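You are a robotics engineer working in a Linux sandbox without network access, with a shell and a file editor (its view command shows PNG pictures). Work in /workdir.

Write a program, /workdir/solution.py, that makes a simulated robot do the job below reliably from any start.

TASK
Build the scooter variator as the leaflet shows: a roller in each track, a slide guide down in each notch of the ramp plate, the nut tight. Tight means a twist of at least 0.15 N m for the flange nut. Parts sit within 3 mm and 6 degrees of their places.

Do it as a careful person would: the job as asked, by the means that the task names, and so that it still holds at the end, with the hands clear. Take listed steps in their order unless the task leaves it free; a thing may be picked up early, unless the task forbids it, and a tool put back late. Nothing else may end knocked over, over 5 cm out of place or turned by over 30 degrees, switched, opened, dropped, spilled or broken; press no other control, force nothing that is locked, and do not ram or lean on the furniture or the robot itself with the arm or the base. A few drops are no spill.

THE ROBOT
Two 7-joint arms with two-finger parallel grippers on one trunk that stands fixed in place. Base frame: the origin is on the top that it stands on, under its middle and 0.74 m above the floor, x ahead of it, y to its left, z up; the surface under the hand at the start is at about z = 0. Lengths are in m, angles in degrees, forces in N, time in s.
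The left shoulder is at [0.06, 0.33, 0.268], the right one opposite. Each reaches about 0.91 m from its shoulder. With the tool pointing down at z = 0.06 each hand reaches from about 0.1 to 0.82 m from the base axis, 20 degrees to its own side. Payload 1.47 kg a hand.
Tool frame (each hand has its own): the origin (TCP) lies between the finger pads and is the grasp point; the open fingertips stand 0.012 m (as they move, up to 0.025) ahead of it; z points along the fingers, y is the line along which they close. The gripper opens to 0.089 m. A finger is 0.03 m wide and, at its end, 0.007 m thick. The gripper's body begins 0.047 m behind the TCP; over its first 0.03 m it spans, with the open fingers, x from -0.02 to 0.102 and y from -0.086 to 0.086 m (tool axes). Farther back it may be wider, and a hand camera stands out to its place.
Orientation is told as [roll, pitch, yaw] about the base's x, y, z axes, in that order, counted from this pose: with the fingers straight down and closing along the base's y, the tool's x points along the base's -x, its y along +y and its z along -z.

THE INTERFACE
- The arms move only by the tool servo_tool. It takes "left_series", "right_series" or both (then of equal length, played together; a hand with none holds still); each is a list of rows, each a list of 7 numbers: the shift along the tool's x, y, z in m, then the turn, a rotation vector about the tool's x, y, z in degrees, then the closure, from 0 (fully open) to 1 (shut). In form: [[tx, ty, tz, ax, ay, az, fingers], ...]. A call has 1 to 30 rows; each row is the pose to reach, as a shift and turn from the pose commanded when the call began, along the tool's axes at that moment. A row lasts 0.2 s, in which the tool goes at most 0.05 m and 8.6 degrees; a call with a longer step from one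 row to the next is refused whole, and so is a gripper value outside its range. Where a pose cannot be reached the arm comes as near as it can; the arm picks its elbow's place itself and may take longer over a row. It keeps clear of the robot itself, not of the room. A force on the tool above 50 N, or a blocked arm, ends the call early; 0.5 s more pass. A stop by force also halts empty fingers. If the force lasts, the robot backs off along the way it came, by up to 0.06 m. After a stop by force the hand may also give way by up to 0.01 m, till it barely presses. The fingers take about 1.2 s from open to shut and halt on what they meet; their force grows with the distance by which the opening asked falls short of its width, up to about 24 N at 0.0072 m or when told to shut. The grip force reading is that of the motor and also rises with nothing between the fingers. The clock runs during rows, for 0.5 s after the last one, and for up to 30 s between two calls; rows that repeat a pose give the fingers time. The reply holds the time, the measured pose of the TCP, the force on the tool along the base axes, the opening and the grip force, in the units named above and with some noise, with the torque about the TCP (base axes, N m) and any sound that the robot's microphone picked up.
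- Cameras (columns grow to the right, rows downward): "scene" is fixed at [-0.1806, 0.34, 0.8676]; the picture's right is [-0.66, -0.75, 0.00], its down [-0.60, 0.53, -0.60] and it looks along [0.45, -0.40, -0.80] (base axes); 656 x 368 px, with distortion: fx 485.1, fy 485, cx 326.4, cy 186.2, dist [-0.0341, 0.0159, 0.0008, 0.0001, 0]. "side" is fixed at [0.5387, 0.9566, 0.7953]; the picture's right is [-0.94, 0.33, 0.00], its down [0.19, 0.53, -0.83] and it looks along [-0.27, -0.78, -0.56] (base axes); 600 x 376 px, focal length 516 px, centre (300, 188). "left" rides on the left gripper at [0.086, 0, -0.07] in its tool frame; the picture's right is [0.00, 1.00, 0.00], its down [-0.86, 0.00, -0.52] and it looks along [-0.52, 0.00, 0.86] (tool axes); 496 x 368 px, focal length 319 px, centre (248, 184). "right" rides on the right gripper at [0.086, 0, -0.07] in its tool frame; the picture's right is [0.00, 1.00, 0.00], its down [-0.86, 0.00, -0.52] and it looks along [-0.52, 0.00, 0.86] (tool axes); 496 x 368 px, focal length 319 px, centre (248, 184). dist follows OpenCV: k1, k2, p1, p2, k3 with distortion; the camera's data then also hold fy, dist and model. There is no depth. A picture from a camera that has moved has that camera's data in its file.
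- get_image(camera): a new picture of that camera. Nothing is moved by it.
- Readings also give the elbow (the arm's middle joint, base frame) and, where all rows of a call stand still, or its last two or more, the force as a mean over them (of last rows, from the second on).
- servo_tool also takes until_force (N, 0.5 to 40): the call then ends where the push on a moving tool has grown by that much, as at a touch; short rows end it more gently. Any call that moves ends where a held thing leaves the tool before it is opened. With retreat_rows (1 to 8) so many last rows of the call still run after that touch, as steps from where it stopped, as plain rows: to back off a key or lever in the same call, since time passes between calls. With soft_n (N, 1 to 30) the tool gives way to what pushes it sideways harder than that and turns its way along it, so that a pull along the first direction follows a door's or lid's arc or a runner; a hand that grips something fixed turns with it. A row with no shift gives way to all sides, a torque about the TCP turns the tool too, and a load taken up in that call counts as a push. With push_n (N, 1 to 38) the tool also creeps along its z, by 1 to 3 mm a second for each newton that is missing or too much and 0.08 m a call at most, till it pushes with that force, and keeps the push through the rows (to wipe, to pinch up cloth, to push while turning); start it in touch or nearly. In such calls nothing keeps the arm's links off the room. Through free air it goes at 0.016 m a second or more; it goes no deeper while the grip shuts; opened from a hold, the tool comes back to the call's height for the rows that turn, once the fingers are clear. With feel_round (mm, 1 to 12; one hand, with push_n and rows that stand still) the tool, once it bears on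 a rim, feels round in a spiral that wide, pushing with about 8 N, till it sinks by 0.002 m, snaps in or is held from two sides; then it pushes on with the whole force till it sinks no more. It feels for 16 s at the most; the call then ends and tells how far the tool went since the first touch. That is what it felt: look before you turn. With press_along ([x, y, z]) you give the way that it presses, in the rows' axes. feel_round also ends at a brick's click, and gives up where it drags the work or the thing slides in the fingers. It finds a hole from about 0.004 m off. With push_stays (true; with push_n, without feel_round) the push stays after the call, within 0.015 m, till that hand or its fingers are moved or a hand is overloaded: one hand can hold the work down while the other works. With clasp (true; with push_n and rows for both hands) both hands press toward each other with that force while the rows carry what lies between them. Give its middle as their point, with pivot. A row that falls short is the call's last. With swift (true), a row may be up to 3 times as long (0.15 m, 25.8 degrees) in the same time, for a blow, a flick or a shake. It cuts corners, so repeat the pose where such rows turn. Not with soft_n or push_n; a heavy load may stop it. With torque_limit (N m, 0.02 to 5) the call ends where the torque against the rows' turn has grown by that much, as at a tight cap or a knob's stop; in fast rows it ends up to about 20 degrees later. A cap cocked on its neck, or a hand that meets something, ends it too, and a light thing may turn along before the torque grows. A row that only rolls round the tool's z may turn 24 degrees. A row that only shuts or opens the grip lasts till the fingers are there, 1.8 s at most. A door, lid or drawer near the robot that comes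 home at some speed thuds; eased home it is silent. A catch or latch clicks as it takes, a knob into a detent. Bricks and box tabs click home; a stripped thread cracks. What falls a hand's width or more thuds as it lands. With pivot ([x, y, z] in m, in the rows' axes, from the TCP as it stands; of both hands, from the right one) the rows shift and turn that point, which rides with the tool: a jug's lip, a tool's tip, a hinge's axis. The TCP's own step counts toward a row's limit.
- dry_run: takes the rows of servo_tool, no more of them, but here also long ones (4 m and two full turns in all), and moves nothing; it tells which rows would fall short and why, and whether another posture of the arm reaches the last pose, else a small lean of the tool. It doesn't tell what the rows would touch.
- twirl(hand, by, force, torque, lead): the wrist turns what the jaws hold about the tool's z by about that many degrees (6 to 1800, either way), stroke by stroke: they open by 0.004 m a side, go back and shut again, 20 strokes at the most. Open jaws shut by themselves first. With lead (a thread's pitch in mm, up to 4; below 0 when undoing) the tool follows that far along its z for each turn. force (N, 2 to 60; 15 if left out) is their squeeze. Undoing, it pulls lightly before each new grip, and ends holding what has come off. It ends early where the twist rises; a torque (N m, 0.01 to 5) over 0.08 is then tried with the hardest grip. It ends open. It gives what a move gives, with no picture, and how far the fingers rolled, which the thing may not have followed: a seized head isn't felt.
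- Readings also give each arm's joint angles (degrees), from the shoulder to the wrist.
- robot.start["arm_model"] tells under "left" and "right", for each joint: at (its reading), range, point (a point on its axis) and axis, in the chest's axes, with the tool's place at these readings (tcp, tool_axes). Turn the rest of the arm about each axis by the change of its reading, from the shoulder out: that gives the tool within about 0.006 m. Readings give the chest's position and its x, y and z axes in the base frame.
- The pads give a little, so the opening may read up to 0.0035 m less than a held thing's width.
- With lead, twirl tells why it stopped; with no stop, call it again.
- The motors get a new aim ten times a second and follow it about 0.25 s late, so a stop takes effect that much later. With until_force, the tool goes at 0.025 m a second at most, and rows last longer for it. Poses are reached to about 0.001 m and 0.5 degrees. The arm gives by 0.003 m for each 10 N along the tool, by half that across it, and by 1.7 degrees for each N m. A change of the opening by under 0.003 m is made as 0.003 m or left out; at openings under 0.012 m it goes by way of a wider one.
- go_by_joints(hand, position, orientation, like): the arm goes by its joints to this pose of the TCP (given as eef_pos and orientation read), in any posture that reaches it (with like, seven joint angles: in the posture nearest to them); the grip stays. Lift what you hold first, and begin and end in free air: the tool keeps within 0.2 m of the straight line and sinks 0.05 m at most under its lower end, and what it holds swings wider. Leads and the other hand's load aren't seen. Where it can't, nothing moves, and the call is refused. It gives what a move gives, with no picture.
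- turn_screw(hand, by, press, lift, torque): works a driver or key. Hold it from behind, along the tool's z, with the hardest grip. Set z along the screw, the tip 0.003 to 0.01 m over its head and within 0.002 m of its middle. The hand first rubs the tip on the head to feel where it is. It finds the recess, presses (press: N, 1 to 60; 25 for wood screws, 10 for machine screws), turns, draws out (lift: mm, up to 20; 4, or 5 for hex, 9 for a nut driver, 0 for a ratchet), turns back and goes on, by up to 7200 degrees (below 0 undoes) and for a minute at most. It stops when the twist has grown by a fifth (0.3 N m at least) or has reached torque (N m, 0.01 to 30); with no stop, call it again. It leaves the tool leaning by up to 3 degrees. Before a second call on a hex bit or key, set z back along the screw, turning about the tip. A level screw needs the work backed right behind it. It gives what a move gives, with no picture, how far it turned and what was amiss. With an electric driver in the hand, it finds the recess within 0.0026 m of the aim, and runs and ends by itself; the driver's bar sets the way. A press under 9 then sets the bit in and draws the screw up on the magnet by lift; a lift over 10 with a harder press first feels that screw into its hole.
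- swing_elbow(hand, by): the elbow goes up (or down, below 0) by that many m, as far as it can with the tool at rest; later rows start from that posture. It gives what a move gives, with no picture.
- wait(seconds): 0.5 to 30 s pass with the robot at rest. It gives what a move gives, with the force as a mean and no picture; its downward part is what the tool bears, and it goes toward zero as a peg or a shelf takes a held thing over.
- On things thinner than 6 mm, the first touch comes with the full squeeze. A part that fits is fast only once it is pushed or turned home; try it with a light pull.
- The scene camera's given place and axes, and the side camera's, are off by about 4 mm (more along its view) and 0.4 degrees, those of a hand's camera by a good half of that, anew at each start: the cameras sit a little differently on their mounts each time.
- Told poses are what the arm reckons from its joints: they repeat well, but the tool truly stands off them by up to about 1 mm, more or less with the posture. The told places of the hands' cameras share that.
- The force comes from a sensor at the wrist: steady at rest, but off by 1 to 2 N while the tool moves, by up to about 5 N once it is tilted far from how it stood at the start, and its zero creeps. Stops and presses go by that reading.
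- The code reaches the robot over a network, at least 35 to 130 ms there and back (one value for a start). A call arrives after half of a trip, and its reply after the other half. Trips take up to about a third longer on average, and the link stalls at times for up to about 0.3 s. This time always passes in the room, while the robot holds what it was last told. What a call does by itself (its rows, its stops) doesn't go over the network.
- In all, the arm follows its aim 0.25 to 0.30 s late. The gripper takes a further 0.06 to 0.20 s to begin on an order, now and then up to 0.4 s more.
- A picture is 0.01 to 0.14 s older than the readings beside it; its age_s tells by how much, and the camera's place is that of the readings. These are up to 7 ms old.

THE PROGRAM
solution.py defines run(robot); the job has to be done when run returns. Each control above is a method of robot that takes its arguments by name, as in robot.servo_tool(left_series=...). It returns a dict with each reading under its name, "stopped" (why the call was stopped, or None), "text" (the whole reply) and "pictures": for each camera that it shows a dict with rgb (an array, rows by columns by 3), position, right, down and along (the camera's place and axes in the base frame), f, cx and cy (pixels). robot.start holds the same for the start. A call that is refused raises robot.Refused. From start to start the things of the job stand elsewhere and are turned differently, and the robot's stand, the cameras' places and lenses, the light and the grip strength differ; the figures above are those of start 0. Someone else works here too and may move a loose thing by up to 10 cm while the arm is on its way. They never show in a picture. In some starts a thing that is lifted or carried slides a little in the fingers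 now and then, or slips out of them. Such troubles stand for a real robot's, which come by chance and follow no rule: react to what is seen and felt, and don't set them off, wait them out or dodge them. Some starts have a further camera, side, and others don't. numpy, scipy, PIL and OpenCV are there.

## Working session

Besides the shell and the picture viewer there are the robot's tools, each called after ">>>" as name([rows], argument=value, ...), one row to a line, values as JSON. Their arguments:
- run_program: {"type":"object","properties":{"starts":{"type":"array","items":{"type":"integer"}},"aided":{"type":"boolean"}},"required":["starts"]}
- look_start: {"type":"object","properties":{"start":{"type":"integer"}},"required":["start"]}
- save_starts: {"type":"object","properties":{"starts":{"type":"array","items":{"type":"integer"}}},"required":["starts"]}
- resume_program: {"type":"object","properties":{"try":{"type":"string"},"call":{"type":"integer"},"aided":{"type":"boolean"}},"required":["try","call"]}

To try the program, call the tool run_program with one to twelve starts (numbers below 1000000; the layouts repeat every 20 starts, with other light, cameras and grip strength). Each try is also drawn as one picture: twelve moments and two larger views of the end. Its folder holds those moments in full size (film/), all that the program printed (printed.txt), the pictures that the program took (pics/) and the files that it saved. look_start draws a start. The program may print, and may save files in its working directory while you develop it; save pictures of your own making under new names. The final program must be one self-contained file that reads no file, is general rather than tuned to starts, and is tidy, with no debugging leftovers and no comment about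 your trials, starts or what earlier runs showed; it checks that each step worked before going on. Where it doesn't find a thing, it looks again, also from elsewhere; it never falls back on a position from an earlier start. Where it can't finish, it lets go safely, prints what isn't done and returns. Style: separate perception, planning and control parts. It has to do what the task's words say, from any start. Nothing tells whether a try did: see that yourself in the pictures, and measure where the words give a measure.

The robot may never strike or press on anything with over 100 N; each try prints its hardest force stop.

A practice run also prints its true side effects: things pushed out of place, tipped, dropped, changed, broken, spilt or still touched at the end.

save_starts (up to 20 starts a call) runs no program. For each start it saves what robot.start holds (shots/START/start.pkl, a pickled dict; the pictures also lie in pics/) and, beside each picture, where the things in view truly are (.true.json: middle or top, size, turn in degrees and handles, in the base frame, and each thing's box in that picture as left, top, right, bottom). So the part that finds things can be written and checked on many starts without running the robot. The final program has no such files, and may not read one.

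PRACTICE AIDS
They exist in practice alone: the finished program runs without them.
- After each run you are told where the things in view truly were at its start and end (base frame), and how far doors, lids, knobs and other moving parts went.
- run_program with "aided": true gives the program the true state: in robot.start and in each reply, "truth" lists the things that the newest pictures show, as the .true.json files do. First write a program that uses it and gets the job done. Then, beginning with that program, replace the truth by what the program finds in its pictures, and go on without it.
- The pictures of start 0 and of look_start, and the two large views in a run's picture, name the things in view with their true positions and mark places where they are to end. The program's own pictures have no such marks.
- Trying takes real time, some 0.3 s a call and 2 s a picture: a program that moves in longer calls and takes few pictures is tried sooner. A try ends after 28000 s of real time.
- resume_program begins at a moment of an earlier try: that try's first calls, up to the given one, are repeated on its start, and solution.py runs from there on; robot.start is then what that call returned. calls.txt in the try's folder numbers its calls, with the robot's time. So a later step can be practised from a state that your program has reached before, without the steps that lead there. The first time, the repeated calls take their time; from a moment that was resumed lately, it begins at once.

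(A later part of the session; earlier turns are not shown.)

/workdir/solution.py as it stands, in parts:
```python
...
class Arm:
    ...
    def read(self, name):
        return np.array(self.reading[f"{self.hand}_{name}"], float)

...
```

```bash
cd /workdir && cat dev/mk.sh && ls runs | tail -3 && wc -l dev/src/* && dev/mk.sh final && wc solution.py && cp solution.py tmp/final_v2.py && python3 -c "import ast,sys;ast.parse(open('solution.py').read());print('ok')"
```

```text
#!/bin/bash
cd /workdir; cat dev/src/[1-9]*.py > solution.py
[ "$1" = final ] || cat dev/shim.py dev/hook.py $1 >> solution.py
python3 -c "import solution" && wc -l solution.py
057_start381
057_start405
057_start413
  196 dev/src/1_base.py
  102 dev/src/2_models.py
  207 dev/src/3_fit.py
  254 dev/src/4_find.py
  178 dev/src/5_bench.py
  382 dev/src/6_plan.py
  174 dev/src/7_arm.py
  344 dev/src/8_job.py
 1837 total
1837 solution.py
 1837 10838 91002 solution.py
ok
```

```bash
cd /workdir && sed -n 1,520p solution.py
```

```text
"""Builds the scooter variator: sleeve, six rollers, ramp plate, three slide guides, flange nut.

Lengths are in m, angles in degrees, forces in N.  The file has four parts:
geometry, perception, planning and control.
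"""
import copy
import itertools
from dataclasses import dataclass
from operator import attrgetter, itemgetter

import cv2
import numpy as np
from scipy import ndimage
from scipy.spatial.transform import Rotation

# ======================================================================================
# Geometry
# ======================================================================================

DOWN = np.diag([-1.0, 1.0, -1.0])  # tool axes with the fingers straight down, at yaw 0
UP = np.array([0.0, 0.0, 1.0])
first, second, by_score = itemgetter(0), itemgetter(1), attrgetter("score")


def wrap(angle, period=360.0):
    return (angle + period / 2) % period - period / 2


def turn(angle, axis="z"):
    return Rotation.from_euler(axis, angle, degrees=True).as_matrix()


def heading(angle):
    return np.array([np.cos(np.radians(angle)), np.sin(np.radians(angle)), 0.0])


def azimuth(vector):
    return float(np.degrees(np.arctan2(vector[1], vector[0])))


def unit(vector):
    return vector / (np.linalg.norm(vector) + 1e-12)


def angle_between(a, b):
    return float(np.degrees(np.arctan2(np.linalg.norm(np.cross(a, b)), a @ b)))


def swing(a, b):
    """The least rotation that takes the direction a to b."""
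    return Rotation.from_rotvec(unit(np.cross(a, b)) * angle_between(a, b), degrees=True).as_matrix()


def flat_distance(a, b):
    return float(np.hypot(a[0] - b[0], a[1] - b[1]))


@dataclass
class Pose:
    """Origin p and axes R (as columns) of a frame."""
    p: np.ndarray
    R: np.ndarray

    @staticmethod
    def level(x, y, z, yaw=0.0):
        return Pose(np.array([x, y, z], float), turn(yaw))

    @staticmethod
    def tool(x, y, z, yaw, pitch=0.0):
        """Fingers down; pitch leans the hand about their closing line, with the camera's side up."""
        return Pose(np.array([x, y, z], float), turn(yaw) @ DOWN @ turn(pitch, "y"))

    def __matmul__(self, other):
        return Pose(self.p + self.R @ other.p, self.R @ other.R)

    def inverse(self):
        return Pose(-self.R.T @ self.p, self.R.T)

    def outward(self, points):
        return points @ self.R.T + self.p

    def inward(self, points):
        return (points - self.p) @ self.R

    def moved(self, twist):
        """Shifted by twist[:3] and turned about its origin by the rotation vector twist[3:]."""
        return Pose(self.p + twist[:3], Rotation.from_rotvec(twist[3:]).as_matrix() @ self.R)

    def raised(self, rise):
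        return Pose(self.p + rise * UP, self.R)

    def at_height(self, z):
        return Pose(np.array([self.p[0], self.p[1], z]), self.R)

    @property
    def yaw(self):
        return azimuth(self.R[:, 1]) - 90.0


def ring(radius, corners=32, phase=0.0):
    angles = np.radians(phase + np.arange(corners) * 360.0 / corners)
    return radius * np.c_[np.cos(angles), np.sin(angles)]


def rectangle(x0, x1, y0, y1):
    return np.array([[x0, y0], [x1, y0], [x1, y1], [x0, y1]])


def repeated(outline, angles):
    return [np.asarray(outline) @ turn(angle)[:2, :2].T for angle in angles]


def bounded(planes, top=2.0):
    """A convex obstacle as rows of (outward normal, offset); the last row is its top."""
    return np.vstack([planes, [0, 0, 1, top]])


def block(outline, top):
    """An upright obstacle; the outline runs anticlockwise."""
    sides = np.roll(outline, -1, 0) - outline
    normals = sides[:, ::-1] * [1, -1] / np.linalg.norm(sides, axis=1, keepdims=True)
    return bounded(np.c_[normals, np.zeros(len(sides)), (normals * outline).sum(1)], top)


def post(centre, radius, top):
    return block(ring(radius * 1.035, 12) + centre[:2], top)


def placed(outline, pose):
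    return outline @ turn(pose.yaw)[:2, :2].T + pose.p[:2]


def hull(points):
    return cv2.convexHull(np.asarray(points, np.float32))[:, 0].astype(float)


def distances(obstacles, points):
    """Distance from each point to the nearest of the obstacles; below 0 inside one."""
    planes = np.vstack([obstacle[:-1] for obstacle in obstacles])
    firsts = np.cumsum([0] + [len(obstacle) - 1 for obstacle in obstacles[:-1]])
    beside = np.maximum.reduceat(points @ planes[:, :3].T - planes[:, 3], firsts, axis=-1)
    above = points[..., 2:] - [obstacle[-1, 3] for obstacle in obstacles]
    return np.where((beside > 0) & (above > 0), np.hypot(beside, above), np.maximum(beside, above)).min(-1)


def gap(obstacles, centres, radii):
    """The least distance between the balls and the obstacles; below 0 where they overlap."""
    return float(np.min(distances(obstacles, centres) - radii))


class Shape:
    """A solid made of upright prisms, each given as (bottom, top, outline, holes...)."""

    def __init__(self, spacing, *prisms):
        self.prisms, points, tangents, flanks = [], [], [], []
        for bottom, top, *outlines in prisms:
            starts = np.vstack(outlines)
            sides = np.vstack([np.roll(o, -1, 0) - o for o in outlines])
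            before = np.vstack([o - np.roll(o, 1, 0) for o in outlines])
            self.prisms.append((bottom, top, starts, sides, outlines))
            for start, side, last in zip(starts, sides, before):
                edges = [(np.r_[start, z], np.r_[side, 0.0], np.zeros(4)) for z in (bottom, top)]
                rounded = side @ last > 0.9 * np.linalg.norm(side) * np.linalg.norm(last)
                edges.append((np.r_[start, bottom], UP * (top - bottom), np.r_[last, side] * rounded))
                for origin, edge, flank in edges:
                    length = np.linalg.norm(edge)
                    count = max(1, round(length / spacing))
                    points += [origin + edge * (i + 0.5) / count for i in range(count)]
                    tangents += [edge / length] * count
                    flanks += [flank] * count
        self.points, self.tangents, self.flanks = map(np.array, (points, tangents, flanks))
        self.radius = np.linalg.norm(self.points, axis=1).max() + spacing

    def edges(self, eye):
        """Edge points with their directions; on round faces only the outline seen from eye."""
        sight, f = self.points - eye, self.flanks
        keep = ((f[:, 0] * sight[:, 1] - f[:, 1] * sight[:, 0])
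                * (f[:, 2] * sight[:, 1] - f[:, 3] * sight[:, 0])) <= 0
        return self.points[keep], self.tangents[keep]

    def cast(self, eye, rays):
        """Distance along each unit ray from eye to the solid, inf for a miss."""
        hits = np.full(len(rays), np.inf)
        near = np.flatnonzero(eye @ eye - (rays @ eye) ** 2 < self.radius ** 2)
        dx, dy, dz = rays[near].T[..., None].astype(np.float32) + np.float32(1e-9)
        for bottom, top, starts, sides, _ in self.prisms:
            (ax, ay), (sx, sy) = (starts - eye[:2]).T.astype(np.float32), sides.T.astype(np.float32)
            across = dx * sy - dy * sx + np.float32(1e-15)
            along, where = (ax * sy - ay * sx) / across, (ax * dy - ay * dx) / across
            crossed = (where >= 0) & (where < 1)
            ends = (bottom - eye[2]) / dz, (top - eye[2]) / dz
            enter, leave = np.maximum(np.minimum(*ends), 0), np.maximum(*ends)
            crossed &= along > enter
            hit = np.where(crossed.sum(1) % 2 == 1, enter[:, 0], np.where(crossed, along, np.inf).min(1))
            hits[near] = np.minimum(hits[near], np.where(hit < leave[:, 0], hit, np.inf))
        return hits


# ---- The things of the job.  Loose parts have their origin at their middle. ------------

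LEAFLET_WIDTH, LEAFLET_TOP = 0.42, 0.28
LEAFLET_SLOPE, STEEPEST_SLOPE = 62.5, 75.0  # the steepest is taken for leaflets of other jobs
RIBS = (60.0, 180.0, 300.0)
TRACKS = tuple(30.0 + 60.0 * i for i in range(6))


def slotted(back, half_width):
    """Outline of a slide guide, with its slot toward +x."""
    half = [(back, half_width), (0.0065, half_width), (0.0065, 0.0023), (0.0, 0.0023)]
    return np.array(half + [(x, -y) for x, y in reversed(half)])


def notched_disc():
    arc = [0.0485 * heading(a)[:2] for a in np.linspace(7.1, 112.9, 20)]
    return np.vstack(repeated([(0.0366, -0.006), (0.0366, 0.006)] + arc, (0, 120, 240)))


def track_walls():
    arc = [0.0506 * heading(a)[:2] for a in np.linspace(10.0, 50.0, 6)]
    return repeated([(0.0153, 0.0088)] + arc, TRACKS)


BASE = Shape(0.003, (0.0, 0.008, rectangle(-0.074, 0.074, -0.074, 0.074)))
RIB_SET = Shape(0.001, (0.044, 0.059, *repeated(rectangle(0.043, 0.051, -0.0013, 0.0013), RIBS)))
PULLEY = Shape(0.003,
               (0.0, 0.008, rectangle(-0.074, 0.074, -0.074, 0.074)),
               (0.026, 0.030, ring(0.0624, 64)),
               (0.030, 0.056, ring(0.0538, 64), ring(0.0506, 64)),
               (0.030, 0.044, *track_walls()),
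               (0.030, 0.042, ring(0.0175), ring(0.0133)),
               (0.044, 0.059, *repeated(rectangle(0.043, 0.051, -0.0013, 0.0013), RIBS)),
               (0.030, 0.077, ring(0.0055, 16)))


@dataclass(eq=False)
class Kind:
    """A sort of loose part.  Directions are in the part's own frame."""
    name: str
    shape: Shape
    colour: str
    patches: list   # (radius, height) of the patch of that colour that it may show from above
    rests: list     # (axes, least turn that looks the same) for each way to lie; the first is that of its seat
    ups: list       # directions that may point up in its seat
    closings: list  # directions along which the fingers may close to build it in
    width: float    # between the fingers then
    grip: float     # height of the fingertips over its middle then
    seats: list     # its places, in the pulley's frame

    def underside(self, axes):
        """How far it reaches below its middle with these axes."""
        return -(self.shape.points @ axes[2]).min()


AS_IS, ON_SIDE, UPSIDE_DOWN = np.eye(3), turn(90, "x"), turn(180, "x")
ALL_ROUND = [heading(a) for a in range(0, 360, 15)]
NUT_LEAN = 111  # as it lies on its flange's rim and on a flat

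SLEEVE = Kind(
    "sleeve", Shape(0.0015, (-0.0207, 0.0207, ring(0.012), ring(0.0074))),
    colour="dark", patches=[(0.012, 0.041), (0.015, 0.015)], rests=[(AS_IS, 0), (ON_SIDE, 180)],
    ups=[UP, -UP], closings=ALL_ROUND, width=0.024, grip=0.011, seats=[Pose.level(0, 0, 0.029)])
ROLLER = Kind(
    "roller", Shape(0.001, (-0.0073, 0.0073, ring(0.0096)), (-0.0074, 0.0074, ring(0.007))),
    colour="blue", patches=[(0.009, 0.016)], rests=[(ON_SIDE, 180), (AS_IS, 0)],
    ups=ALL_ROUND, closings=[UP, -UP], width=0.015, grip=0.002,
    seats=[Pose(0.028 * heading(a) + 0.040 * UP, turn(a) @ ON_SIDE) for a in TRACKS])
PLATE = Kind(
    "ramp plate", Shape(0.002, (-0.007, -0.004, notched_disc()), (-0.004, 0.007, ring(0.014), ring(0.0073, 24))),
    colour="grey", patches=[(0.046, 0.003)], rests=[(AS_IS, 120)],
    ups=[UP], closings=ALL_ROUND, width=0.028, grip=-0.002, seats=[Pose.level(0, 0, 0.057, RIBS[0])])
GUIDE = Kind(
    "slide guide", Shape(0.001, (-0.0085, 0.0, slotted(-0.0043, 0.0057)), (0.0, 0.0085, slotted(-0.0065, 0.008))),
    colour="cream", patches=[(0.008, 0.013)],
    rests=[(axes, 360) for axes in (AS_IS, UPSIDE_DOWN, ON_SIDE, ON_SIDE.T, turn(90, "y"), turn(-90, "y"))],
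    ups=[UP], closings=ALL_ROUND[6::12], width=0.016, grip=0.002,
    seats=[Pose(0.0418 * heading(a) + 0.053 * UP, turn(a)) for a in RIBS])
NUT = Kind(
    "flange nut", Shape(0.001, (-0.006, -0.004, ring(0.0134), ring(0.006, 24)),
                        (-0.004, 0.006, ring(0.01097, 6, 30.0), ring(0.006, 24))),
    colour="brass", patches=[(0.012, 0.008)], rests=[(AS_IS, 60), (UPSIDE_DOWN, 60), (turn(NUT_LEAN, "y"), 360)],
    ups=[UP], closings=ALL_ROUND[::4], width=0.019, grip=-0.0015, seats=[Pose.level(0, 0, 0.070)])
KINDS = (SLEEVE, ROLLER, PLATE, GUIDE, NUT)


def finger_reach(width):
    """How far the fingertips stand ahead of the TCP at this opening."""
    return np.sqrt(0.055 ** 2 - (width / 2 - 0.009) ** 2) - 0.030


def finger_shape(width):
    """What the two fingers hide from the hand's camera, in the tool frame."""
    tip, y = finger_reach(width), width / 2

    def pair(half_length, thickness):
        return repeated(rectangle(-half_length, half_length, y - 0.0002, y + thickness), (0, 180))

    return Shape(0.01, (tip - 0.07, tip, *pair(0.0165, 0.0078)), (tip - 0.07, tip - 0.007, *pair(0.009, 0.015)),
                 (tip - 0.07, tip - 0.032, *pair(0.018, 0.030)), (tip - 0.07, tip - 0.044, *pair(0.018, 0.060)))


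# ======================================================================================
# Perception
# ======================================================================================

SRGB_TOE = 14.0  # a change of light scales a pixel's value plus this


def white_balance(view):
    """Gains for the colour channels that make the open fingers in this view grey."""
    levels = np.median(view.rgb[view.cover(view.blocks)], 0) + SRGB_TOE
    return levels[1] / levels


def balanced(rgb, gains):
    """The picture with these gains; a burnt-out channel stays the brightest."""
    even = np.maximum((rgb + SRGB_TOE) * gains - SRGB_TOE, 0).astype(np.float32)
    return np.where(rgb > 250, even.max(2, keepdims=True), even)


def colour_masks(rgb):
    """Masks of the colours that tell the things apart, judged against the green of the table."""
    red, light, blue = cv2.split(np.log(cv2.GaussianBlur(rgb, None, 0.7) + 4))
    overexposed, blue_burnt = np.minimum(red, light) > np.log(245), blue > np.log(245)
    red, blue = red - light, blue - light
    greenness = -np.maximum(red, blue - 0.2) * (light > 3.5)
    table = greenness >= 0.5 * np.percentile(greenness, 98)
    red, blue = red - np.median(red[table]), blue - np.median(blue[table])
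    green = np.hypot(red, blue) < 0.13
    lighting = ndimage.median_filter(np.where(green, light, np.median(light[table]))[4::8, 4::8], 11)
    light = light - cv2.resize(lighting, light.shape[::-1])
    grey = (abs(red - 0.29) < 0.11) & (abs(blue - 0.13) < 0.1)
    pale = light > 0.6 - 0.4 * cv2.blur(green.astype(np.float32), (25, 25))  # the pulley is bright too, the table isn't
    cream = (abs(red - 0.31) < 0.12) & (blue > -0.3) & ((blue < 0.03) | (blue < 0.22) & pale)
    return {"table": green & (light > -0.4), "grey": grey, "dark": grey | green & (light < -0.4) | (light < -0.9),
            "blue": (blue > 0.4) | blue_burnt & (blue - red > 0.1), "brass": blue < -0.3, "warm": red - blue > 0.4,
            "red": (red > 0.55) & (blue > 0.05), "wood": (abs(red - 0.53) < 0.12) & (abs(blue + 0.15) < 0.17),
            "cream": cream | overexposed, "glare": (light > 0.55) | overexposed}


def gradient_products(rgb):
    """Products of the relative colour gradients, at twice the picture's size."""
    image = cv2.resize(rgb, None, fx=2, fy=2, interpolation=cv2.INTER_CUBIC)
    image = cv2.GaussianBlur(image, None, 1.0)
    level = cv2.GaussianBlur(image.mean(2), None, 6.0)[..., None] + 25.0
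    gx, gy = (cv2.Sobel(image, cv2.CV_32F, *order) / (4 * level) for order in ((1, 0), (0, 1)))
    return np.dstack([(gx * gx).mean(2), (gx * gy).mean(2), (gy * gy).mean(2)])


class View:
    """A picture from a hand's camera, and the things (shape, pose) known to stand in the way."""

    def __init__(self, picture, mount, gains, blocks):
        self.rgb = balanced(np.ascontiguousarray(picture["rgb"]), gains)
        self.focal, self.centre = picture["f"], np.array([picture["cx"], picture["cy"]]) - 0.5
        if picture.get("dist") is not None:
            lens = np.array([[self.focal, 0, self.centre[0]], [0, picture["fy"], self.centre[1]], [0, 0, 1]])
            plain = lens.copy()
            plain[1, 1] = self.focal
            self.rgb = cv2.undistort(self.rgb, lens, np.array(picture["dist"], float), None, plain)
        axes = np.array([picture["right"], picture["down"], picture["along"]], float).T
        self.told = Pose(np.array(picture["position"], float), Rotation.from_matrix(axes).as_matrix())
        self.camera, self.blocks, self.size = self.told @ mount, blocks, np.array(self.rgb.shape[1::-1])
        self.colours, self.gradients = colour_masks(self.rgb), gradient_products(self.rgb)

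    def behind(self, things):
        """The same view, with these things in the way too."""
        view = copy.copy(self)
        view.blocks = self.blocks + list(things)
        return view

    def project(self, points):
        local = self.camera.inward(points)
        return self.focal * local[..., :2] / np.maximum(local[..., 2:], 1e-3) + self.centre

    def rays(self, pixels):
        local = np.concatenate([(pixels - self.centre) / self.focal, np.ones_like(pixels[..., :1])], -1)
        return local / np.linalg.norm(local, axis=-1, keepdims=True) @ self.camera.R.T

    def shows(self, pixels, border=3):
        return ((pixels > border) & (pixels < self.size - 1 - border)).all(-1)

    def depth(self, rays, things):
        depth = np.full(len(rays), np.inf)
        for shape, pose in things:
            depth = np.minimum(depth, shape.cast(pose.inward(self.camera.p), rays @ pose.R))
        return depth

    def sees(self, points, things=()):
        sight = points - self.camera.p
        distance = np.linalg.norm(sight, axis=1)
        free = self.depth(sight / distance[:, None], self.blocks + list(things)) > distance - 0.0004
        return free & self.shows(self.project(points))

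    def cover(self, things):
        """Mask of the pixels that the things cover."""
        mask = np.zeros(self.size[::-1], np.uint8)
        for shape, pose in things:
            for bottom, top, _, _, outlines in shape.prisms:
                low, high = ([(16 * self.project(pose.outward(np.c_[o, np.full(len(o), z)]))).astype(np.int32)
                              for o in outlines] for z in (bottom, top))
                walls = [np.stack([a, np.roll(a, 1, 0), np.roll(b, 1, 0), b], 1) for a, b in zip(low, high)]
                for polygons in [low, high] + [[wall] for wall in np.vstack(walls)]:
                    cv2.fillPoly(mask, polygons, 1, shift=4)
        return mask > 0

    def contrast(self, pixels, normals):
        """Relative change of colour per pixel across edges with these normals; pixels is (n, m, 2)."""
        xx, xy, yy = cv2.remap(self.gradients, (2 * pixels + 0.5).astype(np.float32), None, cv2.INTER_LINEAR).T
        nx, ny = normals.T
        across = np.maximum(xx * nx * nx + 2 * xy * nx * ny + yy * ny * ny, 0)
        return (across ** 1.5 / (xx + yy + 1e-9)).T

    def edges(self, shape, pose):
        """The shape's edge points that are in sight, their pixels and their normals in the picture."""
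        points, tangents = shape.edges(pose.inward(self.camera.p))
        points, tangents = pose.outward(points), tangents @ pose.R.T
        seen = self.sees(points, [(shape, pose)])
        points, pixels = points[seen], self.project(points[seen])
        along = self.project(points + 1e-4 * tangents[seen]) - pixels
        along /= np.linalg.norm(along, axis=1, keepdims=True) + 1e-12
        return points, pixels, along[:, ::-1] * [1, -1]


def remount(views, mount):
    """Takes the camera of these views to sit so on the hand."""
    for view in views:
        view.camera = view.told @ mount


def clarity(contrast):
    """How surely there is an edge, from 0 to 1."""
    return contrast ** 2 / (contrast ** 2 + 0.04 ** 2)


def freedoms(shifts=(), turns=()):
    """Twists for refine: each vector is one way to move, as long as the doubt about it."""
    return np.array([np.r_[v, 0, 0, 0] for v in shifts] + [np.r_[0, 0, 0, np.radians(v)] for v in turns])


ON_TABLE = freedoms(0.01 * np.eye(3)[:2], [20 * UP])
ANYHOW = freedoms(0.003 * np.eye(3), 15 * np.eye(3))
MOUNT_DOUBT = np.r_[[0.003] * 3, [np.radians(0.3)] * 3]


def sweep(views, shape, pose, reach, axes=np.eye(3)[:2]):
    """Tries all shifts of pose along two axes, up to reach.  Returns the best pose and its score."""
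    pixel = min(np.linalg.norm(pose.p - view.camera.p) / view.focal for view in views)
    steps = np.linspace(-reach, reach, 2 * int(np.ceil(reach / (1.2 * pixel))) + 1)
    shifts = np.array(list(itertools.product(steps, steps))) @ axes
    total, count = np.zeros(len(shifts)), 12
    for view in views:
        points, pixels, normals = (a[::1 + len(a) // 150] for a in view.edges(shape, pose))
        if len(points):
            slopes = (view.project(points[:, None] + 0.001 * axes) - pixels[:, None]) / 0.001
            total += clarity(view.contrast(pixels[:, None] + shifts @ axes.T @ slopes, normals)).sum(0)
            count += len(points)
    return Pose(pose.p + shifts[total.argmax()], pose.R), total.max() / count


def edge_offsets(view, pixels, normals, span):
    """Distance to the clearest edge near each pixel along its normal, and how clear that edge is."""
    steps = np.arange(-span - 0.5, span + 0.51, 0.5)
    profile = view.contrast(pixels[:, None] + steps[:, None] * normals[:, None], normals)
    left, middle, right = profile[:, :-2], profile[:, 1:-1], profile[:, 2:]
    merit = ((middle >= left) & (middle > right)) * np.sqrt(middle) * np.exp(-0.5 * (steps[1:-1] / span) ** 2)
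    best = np.arange(len(pixels)), merit.argmax(1)
    bend = np.minimum(left[best] - 2 * middle[best] + right[best], -1e-9)
    offsets = steps[1:-1][best[1]] + np.clip(0.25 * (left[best] - right[best]) / bend, -0.25, 0.25)
    return offsets, clarity(middle[best]) * (merit[best] > 0)


def refine(views, shape, pose, twists, spans=(3, 2, 1.5, 1), mount=None):
    """Moves pose along the twists till the shape's edges lie on those in the views.

    With mount, the camera's seat on the hand is fitted too.  Returns pose, score and mount.
    """
    total, score = np.zeros(len(twists) + (6 if mount else 0)), 0.0
    for span in spans:
        rows, offsets, weights = [], [], []
        for view in views:
            points, pixels, normals = view.edges(shape, pose)
            if len(points) < 12:
                continue
            local, slope = view.camera.inward(points), (pixels - view.centre) / view.focal
            gain = view.focal / local[:, 2:] * np.c_[normals, -(normals * slope).sum(1)]
            world = gain @ view.camera.R.T
            row = np.c_[world, np.cross(points - pose.p, world)] @ twists.T
            rows.append(np.c_[row, -np.c_[gain, np.cross(local, gain)] * MOUNT_DOUBT] if mount else row)
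            offset, weight = edge_offsets(view, pixels, normals, span)
            offsets.append(offset)
            weights.append(weight)
        if not rows:
            return pose, 0.0, mount
        rows, offsets, weights = np.vstack(rows), np.concatenate(offsets), np.concatenate(weights)
        step = np.zeros_like(total)
        for tolerance in np.geomspace(span, 0.4, 6):
            weighted = rows.T * (weights / (1 + ((offsets - rows @ step) / tolerance) ** 2))
            step = np.linalg.solve(weighted @ rows + np.eye(len(step)), weighted @ offsets - total)
        total += step
        score = float(np.mean(weights * np.exp(-0.5 * ((offsets - rows @ step) / 0.7) ** 2)))
        pose = pose.moved(step[:len(twists)] @ twists)
        if mount:
            mount = mount @ Pose.level(0, 0, 0).moved(step[-6:] * MOUNT_DOUBT)
            remount(views, mount)
    return pose, score, mount


class Overhead:
    """What a set of views shows, as maps from above."""

    def __init__(self, views, x_range, y_range, step=0.002):
        self.views, self.step = views, step
        self.unhidden = [~view.cover(view.blocks) for view in views]
        self.xs, self.ys = np.arange(*x_range, step), np.arange(*y_range, step)

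    def share(self, colour, z, quorum=1):
        """For each cell at height z, the share of the views (counted as quorum at least) that show this colour."""
        total = 0.0
        for view, unhidden in zip(self.views, self.unhidden):
            layers = np.dstack([view.colours[colour] & unhidden, unhidden]).astype(np.float32)
```

>>> run_program(starts=[120,121,122,123,124,125,126,127,128,129])

```text
start 120: the program ran to its end; ended at 715 s after 380 calls; force stops 0; side effects: none; picture: runs/058_start120/film.png
truly, at the start (base frame, m): steel sleeve middle [0.141, 0.016, 0.021], turned -122.0 degrees; roller weight middle [0.232, 0.224, 0.016], turned 2.0 degrees; roller weight middle [0.233, 0.18, 0.016], turned 2.0 degrees; roller weight middle [0.235, 0.136, 0.016], turned 2.0 degrees; roller weight middle [0.289, 0.226, 0.016], turned -178.0 degrees; roller weight middle [0.291, 0.182, 0.016], turned -178.0 degrees; roller weight middle [0.292, 0.138, 0.016], turned -178.0 degrees; ramp plate middle [0.257, -0.235, 0.007], turned 82.0 degrees; slide guide middle [0.302, -0.117, 0.009], turned 58.0 degrees; slide guide middle [0.379, 0.148, 0.009], turned 114.0 degrees; slide guide middle [0.387, 0.188, 0.009], turned 148.0 degrees; flange nut middle [0.433, -0.025, 0.006], turned -31.0 degrees; leaflet middle [0.566, -0.015, 0.133], turned -90.0 degrees; roller board middle [0.262, 0.181, 0.004], turned -88.0 degrees; new brake pad middle [0.345, 0.556, 0.031], turned -90.0 degrees; pad stand middle [0.345, 0.58, 0.01], turned -90.0 degrees
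truly, at the end (base frame, m): steel sleeve middle [0.305, -0.009, 0.029], turned -147.0 degrees; roller weight middle [0.305, 0.017, 0.04], turned -89.0 degrees; roller weight middle [0.329, 0.003, 0.04], turned 30.0 degrees; roller weight middle [0.281, 0.004, 0.04], turned -30.0 degrees; roller weight middle [0.329, -0.023, 0.04], turned 149.0 degrees; roller weight middle [0.281, -0.023, 0.04], turned -148.0 degrees; roller weight middle [0.305, -0.037, 0.04], turned -90.0 degrees; ramp plate middle [0.305, -0.01, 0.057], turned -60.0 degrees; slide guide middle [0.326, -0.046, 0.053], turned -60.0 degrees; slide guide middle [0.263, -0.01, 0.053], turned 180.0 degrees; slide guide middle [0.326, 0.026, 0.053], turned 60.0 degrees; flange nut middle [0.305, -0.01, 0.07], turned 131.0 degrees; new brake pad middle [0.345, 0.556, 0.031], turned -90.0 degrees; roller board middle [0.262, 0.181, 0.004], turned -88.0 degrees; pad stand middle [0.345, 0.58, 0.01], turned -90.0 degrees
The variator is built and its nut is tight.

start 121: the program ran to its end; ended at 751 s after 388 calls; force stops 0; side effects: none; picture: runs/058_start121/film.png
truly, at the start (base frame, m): steel sleeve middle [0.447, -0.207, 0.021], turned 37.0 degrees; roller weight middle [0.369, 0.221, 0.016], turned -24.0 degrees; roller weight middle [0.351, 0.181, 0.016], turned -24.0 degrees; roller weight middle [0.333, 0.141, 0.016], turned -24.0 degrees; roller weight middle [0.421, 0.198, 0.016], turned 156.0 degrees; roller weight middle [0.404, 0.158, 0.016], turned 156.0 degrees; roller weight middle [0.386, 0.118, 0.016], turned 156.0 degrees; ramp plate middle [0.156, -0.213, 0.007], turned 98.0 degrees; slide guide middle [0.165, -0.006, 0.009], turned 159.0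 degrees; slide guide middle [0.244, -0.064, 0.009], turned 30.0 degrees; slide guide middle [0.21, 0.08, 0.009], turned 149.0 degrees; flange nut middle [0.458, -0.04, 0.006], turned -50.0 degrees; roller board middle [0.377, 0.169, 0.004], turned -114.0 degrees; leaflet middle [0.596, -0.14, 0.133], turned -90.0 degrees; new brake pad middle [0.395, 0.506, 0.031], turned -90.0 degrees
truly, at the end (base frame, m): steel sleeve middle [0.355, -0.06, 0.029], turned 61.0 degrees; roller weight middle [0.355, -0.032, 0.04], turned -89.0 degrees; roller weight middle [0.331, -0.046, 0.04], turned -29.0 degrees; roller weight middle [0.379, -0.046, 0.04], turned 30.0 degrees; roller weight middle [0.379, -0.073, 0.04], turned -31.0 degrees; roller weight middle [0.355, -0.087, 0.04], turned 90.0 degrees; roller weight middle [0.331, -0.074, 0.04], turned -150.0 degrees; ramp plate middle [0.354, -0.06, 0.057], turned 59.0 degrees; slide guide middle [0.313, -0.06, 0.053], turned 180.0 degrees; slide guide middle [0.376, -0.096, 0.053], turned -60.0 degrees; slide guide middle [0.376, -0.024, 0.053], turned 60.0 degrees; flange nut middle [0.355, -0.06, 0.07], turned 144.0 degrees; new brake pad middle [0.395, 0.506, 0.031], turned -90.0 degrees; pad pin middle [0.275, 0.546, 0.016], turned -88.0 degrees; pad stand middle [0.395, 0.53, 0.01], turned -90.0 degrees; new brake pad middle [0.395, 0.554, 0.031], turned 90.0 degrees
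Setback: the slide guide isn't where it was seen.
The variator is built and its nut is tight.

start 122: the program ran to its end; ended at 1291 s after 706 calls; force stops 0; side effects: none; picture: runs/058_start122/film.png
truly, at the start (base frame, m): steel sleeve middle [0.263, -0.267, 0.021], turned 121.0 degrees; roller weight middle [0.29, 0.147, 0.016], turned 13.0 degrees; roller weight middle [0.3, 0.104, 0.016], turned 13.0 degrees; roller weight middle [0.31, 0.061, 0.016], turned 13.0 degrees; roller weight middle [0.346, 0.16, 0.016], turned -167.0 degrees; roller weight middle [0.356, 0.117, 0.016], turned -167.0 degrees; roller weight middle [0.366, 0.075, 0.016], turned -167.0 degrees; ramp plate middle [0.386, -0.311, 0.007], turned 150.0 degrees; slide guide middle [0.421, -0.1, 0.009], turned 69.0 degrees; slide guide middle [0.15, -0.147, 0.009], turned 17.0 degrees; slide guide middle [0.212, -0.002, 0.009], turned 85.0 degrees; flange nut middle [0.416, -0.158, 0.006], turned -32.0 degrees; roller board middle [0.328, 0.111, 0.004], turned -77.0 degrees; leaflet middle [0.571, -0.115, 0.133], turned -90.0 degrees
truly, at the end (base frame, m): steel sleeve middle [0.305, -0.11, 0.029], turned -161.0 degrees; roller weight middle [0.329, -0.096, 0.04], turned 30.0 degrees; roller weight middle [0.304, -0.137, 0.04], turned -90.0 degrees; roller weight middle [0.281, -0.123, 0.04], turned -150.0 degrees; roller weight middle [0.281, -0.097, 0.04], turned 150.0 degrees; roller weight middle [0.329, -0.124, 0.04], turned 150.0 degrees; roller weight middle [0.305, -0.083, 0.04], turned -91.0 degrees; ramp plate middle [0.305, -0.111, 0.057], turned 179.0 degrees; slide guide middle [0.263, -0.11, 0.053], turned 179.0 degrees; slide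 guide middle [0.326, -0.146, 0.053], turned -60.0 degrees; slide guide middle [0.326, -0.074, 0.053], turned 60.0 degrees; flange nut middle [0.305, -0.11, 0.07], turned 15.0 degrees; leaflet middle [0.574, 0.57, 0.133], turned -90.0 degrees; roller board middle [0.328, 0.113, 0.004], turned -77.0 degrees; leaflet middle [0.571, -0.115, 0.133], turned -90.0 degrees
Setback: the sleeve slipped out of the fingers.
Setback: something is in the way over the sleeve.
Setback: stopped (left hand): the held thing left the tool; the commanded pose is now the measured one.
Setback: stopped (right hand): the held thing left the tool; the commanded pose is now the measured one.
The variator is built and its nut is tight.

start 123: the program ran to its end; ended at 833 s after 419 calls; force stops 0; side effects: none; picture: runs/058_start123/film.png
truly, at the start (base frame, m): steel sleeve middle [0.152, -0.155, 0.021], turned 11.0 degrees; roller weight middle [0.244, 0.23, 0.016], turned -34.0 degrees; roller weight middle [0.22, 0.194, 0.016], turned -34.0 degrees; roller weight middle [0.195, 0.157, 0.016], turned -34.0 degrees; roller weight middle [0.292, 0.198, 0.016], turned 146.0 degrees; roller weight middle [0.267, 0.162, 0.016], turned 146.0 degrees; roller weight middle [0.242, 0.125, 0.016], turned 146.0 degrees; ramp plate middle [0.346, -0.206, 0.007], turned 19.0 degrees; slide guide middle [0.167, -0.018, 0.009], turned -5.0 degrees; slide guide middle [0.457, -0.004, 0.009], turned -46.0 degrees; slide guide middle [0.267, 0.031, 0.009], turned 114.0 degrees; flange nut middle [0.218, -0.007, 0.006], turned 101.0 degrees; roller board middle [0.243, 0.178, 0.004], turned -124.0 degrees; leaflet middle [0.608, -0.107, 0.133], turned -96.0 degrees
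truly, at the end (base frame, m): steel sleeve middle [0.355, -0.01, 0.029], turned 111.0 degrees; roller weight middle [0.331, 0.004, 0.04], turned -30.0 degrees; roller weight middle [0.355, -0.037, 0.04], turned -90.0 degrees; roller weight middle [0.331, -0.024, 0.04], turned -150.0 degrees; roller weight middle [0.355, 0.017, 0.04], turned 90.0 degrees; roller weight middle [0.379, -0.024, 0.04], turned -30.0 degrees; ramp plate middle [0.355, -0.011, 0.057], turned 60.0 degrees; slide guide middle [0.375, 0.025, 0.053], turned 60.0 degrees; slide guide middle [0.313, -0.01, 0.053], turned 180.0 degrees; slide guide middle [0.376, -0.046, 0.053], turned -60.0 degrees; flange nut middle [0.355, -0.01, 0.07], turned -44.0 degrees; roller board middle [0.243, 0.178, 0.004], turned -124.0 degrees; leaflet middle [0.608, -0.107, 0.133], turned -96.0 degrees
Setback: the slide guide isn't where it was seen.
The variator is built and its nut is tight.

start 124: the program ran to its end; ended at 730 s after 380 calls; force stops 0; side effects: none; picture: runs/058_start124/film.png
truly, at the start (base frame, m): steel sleeve middle [0.394, -0.19, 0.021], turned -148.0 degrees; roller weight middle [0.282, 0.17, 0.016], turned -4.0 degrees; roller weight middle [0.278, 0.126, 0.016], turned -4.0 degrees; roller weight middle [0.275, 0.082, 0.016], turned -4.0 degrees; roller weight middle [0.339, 0.166, 0.016], turned 176.0 degrees; roller weight middle [0.336, 0.122, 0.016], turned 176.0 degrees; roller weight middle [0.332, 0.078, 0.016], turned 176.0 degrees; ramp plate middle [0.193, -0.283, 0.007], turned -77.0 degrees; slide guide middle [0.22, 0.005, 0.009], turned 177.0 degrees; slide guide middle [0.176, 0.239, 0.009], turned 0.0 degrees; slide guide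 middle [0.32, -0.007, 0.009], turned -131.0 degrees; flange nut middle [0.365, -0.1, 0.006], turned 16.0 degrees; leaflet middle [0.526, -0.098, 0.133], turned -90.0 degrees; roller board middle [0.307, 0.124, 0.004], turned -94.0 degrees; new brake pad middle [0.295, 0.456, 0.031], turned -90.0 degrees; pad stand middle [0.295, 0.48, 0.01], turned -90.0 degrees
truly, at the end (base frame, m): steel sleeve middle [0.255, -0.11, 0.029], turned -148.0 degrees; roller weight middle [0.279, -0.124, 0.04], turned -32.0 degrees; roller weight middle [0.231, -0.096, 0.04], turned -32.0 degrees; roller weight middle [0.231, -0.124, 0.04], turned -150.0 degrees; roller weight middle [0.255, -0.138, 0.04], turned -89.0 degrees; roller weight middle [0.255, -0.083, 0.04], turned 90.0 degrees; roller weight middle [0.279, -0.096, 0.04], turned -150.0 degrees; ramp plate middle [0.255, -0.11, 0.057], turned 59.0 degrees; slide guide middle [0.275, -0.146, 0.053], turned -60.0 degrees; slide guide middle [0.213, -0.11, 0.053], turned 179.0 degrees; slide guide middle [0.276, -0.074, 0.053], turned 60.0 degrees; flange nut middle [0.255, -0.11, 0.07], turned -18.0 degrees; new brake pad middle [0.295, 0.456, 0.031], turned -90.0 degrees; new brake pad middle [0.295, 0.504, 0.031], turned 90.0 degrees; pad stand middle [0.295, 0.48, 0.01], turned -90.0 degrees; pad pin middle [0.175, 0.496, 0.016], turned -88.0 degrees
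The variator is built and its nut is tight.

start 125: the program ran to its end; ended at 790 s after 386 calls; force stops 0; side effects: none; picture: runs/058_start125/film.png
truly, at the start (base frame, m): steel sleeve middle [0.385, -0.2, 0.021], turned 53.0 degrees; roller weight middle [0.182, 0.182, 0.016], turned -13.0 degrees; roller weight middle [0.172, 0.139, 0.016], turned -13.0 degrees; roller weight middle [0.162, 0.096, 0.016], turned -13.0 degrees; roller weight middle [0.238, 0.169, 0.016], turned 167.0 degrees; roller weight middle [0.228, 0.126, 0.016], turned 167.0 degrees; roller weight middle [0.218, 0.083, 0.016], turned 167.0 degrees; ramp plate middle [0.255, -0.226, 0.007], turned 113.0 degrees; slide guide middle [0.501, 0.062, 0.009], turned 45.0 degrees; slide guide middle [0.402, 0.107, 0.009], turned 148.0 degrees; slide guide middle [0.492, 0.25, 0.009], turned 158.0 degrees; flange nut middle [0.157, -0.054, 0.006], turned 164.0 degrees; roller board middle [0.2, 0.132, 0.004], turned -103.0 degrees; leaflet middle [0.624, -0.01, 0.133], turned -90.0 degrees
truly, at the end (base frame, m): steel sleeve middle [0.355, -0.01, 0.029], turned 11.0 degrees; roller weight middle [0.379, 0.004, 0.04], turned 30.0 degrees; roller weight middle [0.356, -0.037, 0.04], turned -90.0 degrees; roller weight middle [0.331, 0.004, 0.04], turned 150.0 degrees; roller weight middle [0.355, 0.018, 0.04], turned -90.0 degrees; roller weight middle [0.379, -0.023, 0.04], turned 150.0 degrees; roller weight middle [0.331, -0.023, 0.04], turned -150.0 degrees; ramp plate middle [0.355, -0.009, 0.057], turned 60.0 degrees; slide guide middle [0.313, -0.01, 0.053], turned 180.0 degrees; slide guide middle [0.375, -0.046, 0.053], turned -60.0 degrees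; slide guide middle [0.376, 0.026, 0.053], turned 60.0 degrees; flange nut middle [0.355, -0.01, 0.07], turned -164.0 degrees; new brake pad middle [0.395, 0.556, 0.031], turned -90.0 degrees; pad pin middle [0.275, 0.596, 0.016], turned -88.0 degrees; pad stand middle [0.395, 0.58, 0.01], turned -90.0 degrees; new brake pad middle [0.395, 0.604, 0.031], turned 90.0 degrees
The variator is built and its nut is tight.

start 126: the program ran to its end; ended at 744 s after 395 calls; force stops 0; side effects: none; picture: runs/058_start126/film.png
truly, at the start (base frame, m): steel sleeve middle [0.129, -0.1, 0.021], turned 58.0 degrees; roller weight middle [0.38, 0.272, 0.016], turned 10.0 degrees; roller weight middle [0.388, 0.229, 0.016], turned 10.0 degrees; roller weight middle [0.395, 0.185, 0.016], turned 10.0 degrees; roller weight middle [0.437, 0.282, 0.016], turned -170.0 degrees; roller weight middle [0.444, 0.238, 0.016], turned -170.0 degrees; roller weight middle [0.451, 0.195, 0.016], turned -170.0 degrees; ramp plate middle [0.32, -0.213, 0.007], turned -164.0 degrees; slide guide middle [0.378, 0.124, 0.009], turned -118.0 degrees; slide guide middle [0.269, 0.325, 0.009], turned 130.0 degrees; slide guide middle [0.158, 0.068, 0.009], turned -126.0 degrees; flange nut middle [0.27, -0.085, 0.006], turned -78.0 degrees; leaflet middle [0.601, 0.0, 0.133], turned -88.0 degrees; new brake pad middle [0.395, 0.606, 0.031], turned -90.0 degrees; pad stand middle [0.395, 0.63, 0.01], turned -90.0 degrees; new brake pad middle [0.395, 0.654, 0.031], turned 90.0 degrees
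truly, at the end (base frame, m): steel sleeve middle [0.355, 0.04, 0.029], turned 88.0 degrees; roller weight middle [0.331, 0.027, 0.04], turned 30.0 degrees; roller weight middle [0.355, 0.013, 0.04], turned -91.0 degrees; roller weight middle [0.379, 0.054, 0.04], turned 30.0 degrees; roller weight middle [0.379, 0.027, 0.04], turned -30.0 degrees; roller weight middle [0.355, 0.068, 0.04], turned -90.0 degrees; roller weight middle [0.331, 0.054, 0.04], turned 150.0 degrees; ramp plate middle [0.355, 0.041, 0.057], turned 180.0 degrees; slide guide middle [0.376, 0.076, 0.053], turned 60.0 degrees; slide guide middle [0.314, 0.041, 0.053], turned 180.0 degrees; slide guide middle [0.376, 0.004, 0.053], turned -60.0 degrees; flange nut middle [0.355, 0.04, 0.07], turned -46.0 degrees; roller board middle [0.416, 0.234, 0.004], turned -80.0 degrees; new brake pad middle [0.395, 0.606, 0.031], turned -90.0 degrees; pad pin middle [0.275, 0.646, 0.016], turned -88.0 degrees; pad stand middle [0.395, 0.63, 0.01], turned -90.0 degrees
The variator is built and its nut is tight.

start 127: the program ran to its end; ended at 731 s after 388 calls; force stops 0; side effects: none; picture: runs/058_start127/film.png
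truly, at the start (base frame, m): steel sleeve middle [0.32, -0.102, 0.021], turned 63.0 degrees; roller weight middle [0.198, 0.219, 0.016], turned 27.0 degrees; roller weight middle [0.218, 0.18, 0.016], turned 27.0 degrees; roller weight middle [0.238, 0.141, 0.016], turned 27.0 degrees; roller weight middle [0.249, 0.245, 0.016], turned -153.0 degrees; roller weight middle [0.269, 0.206, 0.016], turned -153.0 degrees; roller weight middle [0.289, 0.167, 0.016], turned -153.0 degrees; ramp plate middle [0.388, -0.255, 0.007], turned -58.0 degrees; slide guide middle [0.347, 0.383, 0.009], turned 15.0 degrees; slide guide middle [0.483, 0.119, 0.009], turned 158.0 degrees; slide guide middle [0.473, -0.044, 0.009], turned -165.0 degrees; flange nut middle [0.135, -0.033, 0.006], turned -34.0 degrees; roller board middle [0.243, 0.193, 0.004], turned -63.0 degrees; new brake pad middle [0.395, 0.556, 0.031], turned -90.0 degrees; pad stand middle [0.395, 0.58, 0.01], turned -90.0 degrees; new brake pad middle [0.395, 0.604, 0.031], turned 90.0 degrees
truly, at the end (base frame, m): steel sleeve middle [0.355, -0.01, 0.029], turned 107.0 degrees; roller weight middle [0.379, 0.003, 0.04], turned 30.0 degrees; roller weight middle [0.331, 0.004, 0.04], turned -30.0 degrees; roller weight middle [0.379, -0.023, 0.04], turned -29.0 degrees; roller weight middle [0.355, -0.037, 0.04], turned 90.0 degrees; roller weight middle [0.331, -0.023, 0.04], turned -151.0 degrees; roller weight middle [0.355, 0.017, 0.04], turned 91.0 degrees; ramp plate middle [0.355, -0.009, 0.057], turned -61.0 degrees; slide guide middle [0.376, -0.046, 0.053], turned -60.0 degrees; slide guide middle [0.314, -0.01, 0.053], turned 180.0 degrees; slide guide middle [0.376, 0.026, 0.053], turned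 60.0 degrees; flange nut middle [0.355, -0.01, 0.07], turned -105.0 degrees; new brake pad middle [0.395, 0.556, 0.031], turned -90.0 degrees; roller board middle [0.243, 0.193, 0.004], turned -63.0 degrees; pad pin middle [0.275, 0.596, 0.016], turned -88.0 degrees; pad stand middle [0.395, 0.58, 0.01], turned -90.0 degrees
The variator is built and its nut is tight.

start 128: the program ran to its end; ended at 681 s after 364 calls; force stops 0; side effects: none; picture: runs/058_start128/film.png
truly, at the start (base frame, m): steel sleeve middle [0.202, 0.006, 0.021], turned -79.0 degrees; roller weight middle [0.296, 0.105, 0.016], turned 11.0 degrees; roller weight middle [0.305, 0.062, 0.016], turned 11.0 degrees; roller weight middle [0.313, 0.019, 0.016], turned 11.0 degrees; roller weight middle [0.352, 0.116, 0.016], turned -169.0 degrees; roller weight middle [0.361, 0.073, 0.016], turned -169.0 degrees; roller weight middle [0.37, 0.03, 0.016], turned -169.0 degrees; ramp plate middle [0.238, -0.262, 0.007], turned -121.0 degrees; slide guide middle [0.186, 0.109, 0.009], turned 145.0 degrees; slide guide middle [0.477, -0.078, 0.009], turned 96.0 degrees; slide guide middle [0.445, 0.082, 0.009], turned -130.0 degrees; flange nut middle [0.24, -0.066, 0.006], turned -52.0 degrees; roller board middle [0.333, 0.068, 0.004], turned -79.0 degrees; leaflet middle [0.627, -0.098, 0.133], turned -89.0 degrees
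truly, at the end (base frame, m): steel sleeve middle [0.355, -0.11, 0.029], turned -126.0 degrees; roller weight middle [0.379, -0.123, 0.04], turned -30.0 degrees; roller weight middle [0.331, -0.123, 0.04], turned 30.0 degrees; roller weight middle [0.355, -0.138, 0.04], turned -90.0 degrees; roller weight middle [0.355, -0.082, 0.04], turned -90.0 degrees; roller weight middle [0.331, -0.096, 0.04], turned -30.0 degrees; roller weight middle [0.379, -0.096, 0.04], turned 31.0 degrees; ramp plate middle [0.355, -0.11, 0.057], turned 60.0 degrees; slide guide middle [0.376, -0.073, 0.053], turned 59.0 degrees; slide guide middle [0.376, -0.146, 0.053], turned -60.0 degrees; slide guide middle [0.313, -0.11, 0.053], turned 180.0 degrees; flange nut middle [0.355, -0.11, 0.07], turned 84.0 degrees; leaflet middle [0.623, 0.57, 0.133], turned -90.0 degrees; roller board middle [0.333, 0.068, 0.004], turned -79.0 degrees
The variator is built and its nut is tight.

start 129: the program ran to its end; ended at 722 s after 365 calls; force stops 0; side effects: none; picture: runs/058_start129/film.png
truly, at the start (base frame, m): steel sleeve middle [0.234, 0.063, 0.021], turned -5.0 degrees; roller weight middle [0.35, 0.103, 0.016], turned -9.0 degrees; roller weight middle [0.343, 0.06, 0.016], turned -9.0 degrees; roller weight middle [0.336, 0.016, 0.016], turned -9.0 degrees; roller weight middle [0.407, 0.094, 0.016], turned 171.0 degrees; roller weight middle [0.399, 0.05, 0.016], turned 171.0 degrees; roller weight middle [0.392, 0.007, 0.016], turned 171.0 degrees; ramp plate middle [0.246, -0.275, 0.007], turned -158.0 degrees; slide guide middle [0.483, -0.021, 0.009], turned -76.0 degrees; slide guide middle [0.214, -0.02, 0.009], turned -119.0 degrees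; slide guide middle [0.456, 0.084, 0.009], turned -45.0 degrees; flange nut middle [0.486, -0.15, 0.006], turned -16.0 degrees; roller board middle [0.371, 0.055, 0.004], turned -99.0 degrees; leaflet middle [0.627, -0.132, 0.133], turned -90.0 degrees
truly, at the end (base frame, m): steel sleeve middle [0.355, -0.11, 0.029], turned -29.0 degrees; roller weight middle [0.355, -0.137, 0.04], turned -89.0 degrees; roller weight middle [0.355, -0.082, 0.04], turned -90.0 degrees; roller weight middle [0.331, -0.124, 0.04], turned 30.0 degrees; roller weight middle [0.331, -0.096, 0.04], turned 150.0 degrees; roller weight middle [0.379, -0.123, 0.04], turned -30.0 degrees; roller weight middle [0.379, -0.096, 0.04], turned -151.0 degrees; ramp plate middle [0.355, -0.11, 0.057], turned -61.0 degrees; slide guide middle [0.376, -0.074, 0.053], turned 60.0 degrees; slide guide middle [0.314, -0.11, 0.053], turned 180.0 degrees; slide guide middle [0.376, -0.146, 0.053], turned -60.0 degrees; flange nut middle [0.355, -0.11, 0.07], turned -105.0 degrees; new brake pad middle [0.395, 0.456, 0.031], turned -90.0 degrees; pad stand middle [0.395, 0.48, 0.01], turned -90.0 degrees; leaflet middle [0.624, 0.57, 0.133], turned -90.0 degrees; leaflet middle [0.627, -0.132, 0.133], turned -90.0 degrees
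The variator is built and its nut is tight.
```

```bash
cd /workdir && cat dev/chk.py; python3 dev/chk.py 058_start120 058_start121 058_start122 058_start123 058_start124 058_start125 058_start126 058_start127 058_start128 058_start129; python3 -c "
from PIL import Image; print(Image.open('tmp/m.png').size)"
```

```text
"""montage of roller check pictures and last pictures of runs"""
import sys,os,re
from PIL import Image, ImageDraw
import numpy as np, cv2
rows=[]
for r in sys.argv[1:]:
    d=f'runs/{r}/pics'
    fs=sorted(f for f in os.listdir(d) if f.endswith('png') and not f.startswith('000'))
    best=None
    for f in fs:
        a=np.array(Image.open(f'{d}/{f}').convert('RGB'))
        h=cv2.cvtColor(a,cv2.COLOR_RGB2HSV)
        b=((h[...,0]>100)&(h[...,0]<125)&(h[...,1]>120)&(h[...,2]>60))[70:240,160:340].sum()
        if b>2500: best=f
    rows.append([f'{d}/{best}',f'{d}/{fs[-2]}',f'{d}/{fs[-1]}'])
M=Image.new('RGB',(300*len(rows),280*3))
for i,row in enumerate(rows):
    for j,f in enumerate(row):
        im=Image.open(f).convert('RGB').crop((98,10,398,290))
        ImageDraw.Draw(im).text((3,3),f[5:],fill=(255,255,0))
        M.paste(im,(300*i,280*j))
M.save('tmp/m.png')
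(3000, 840)
```

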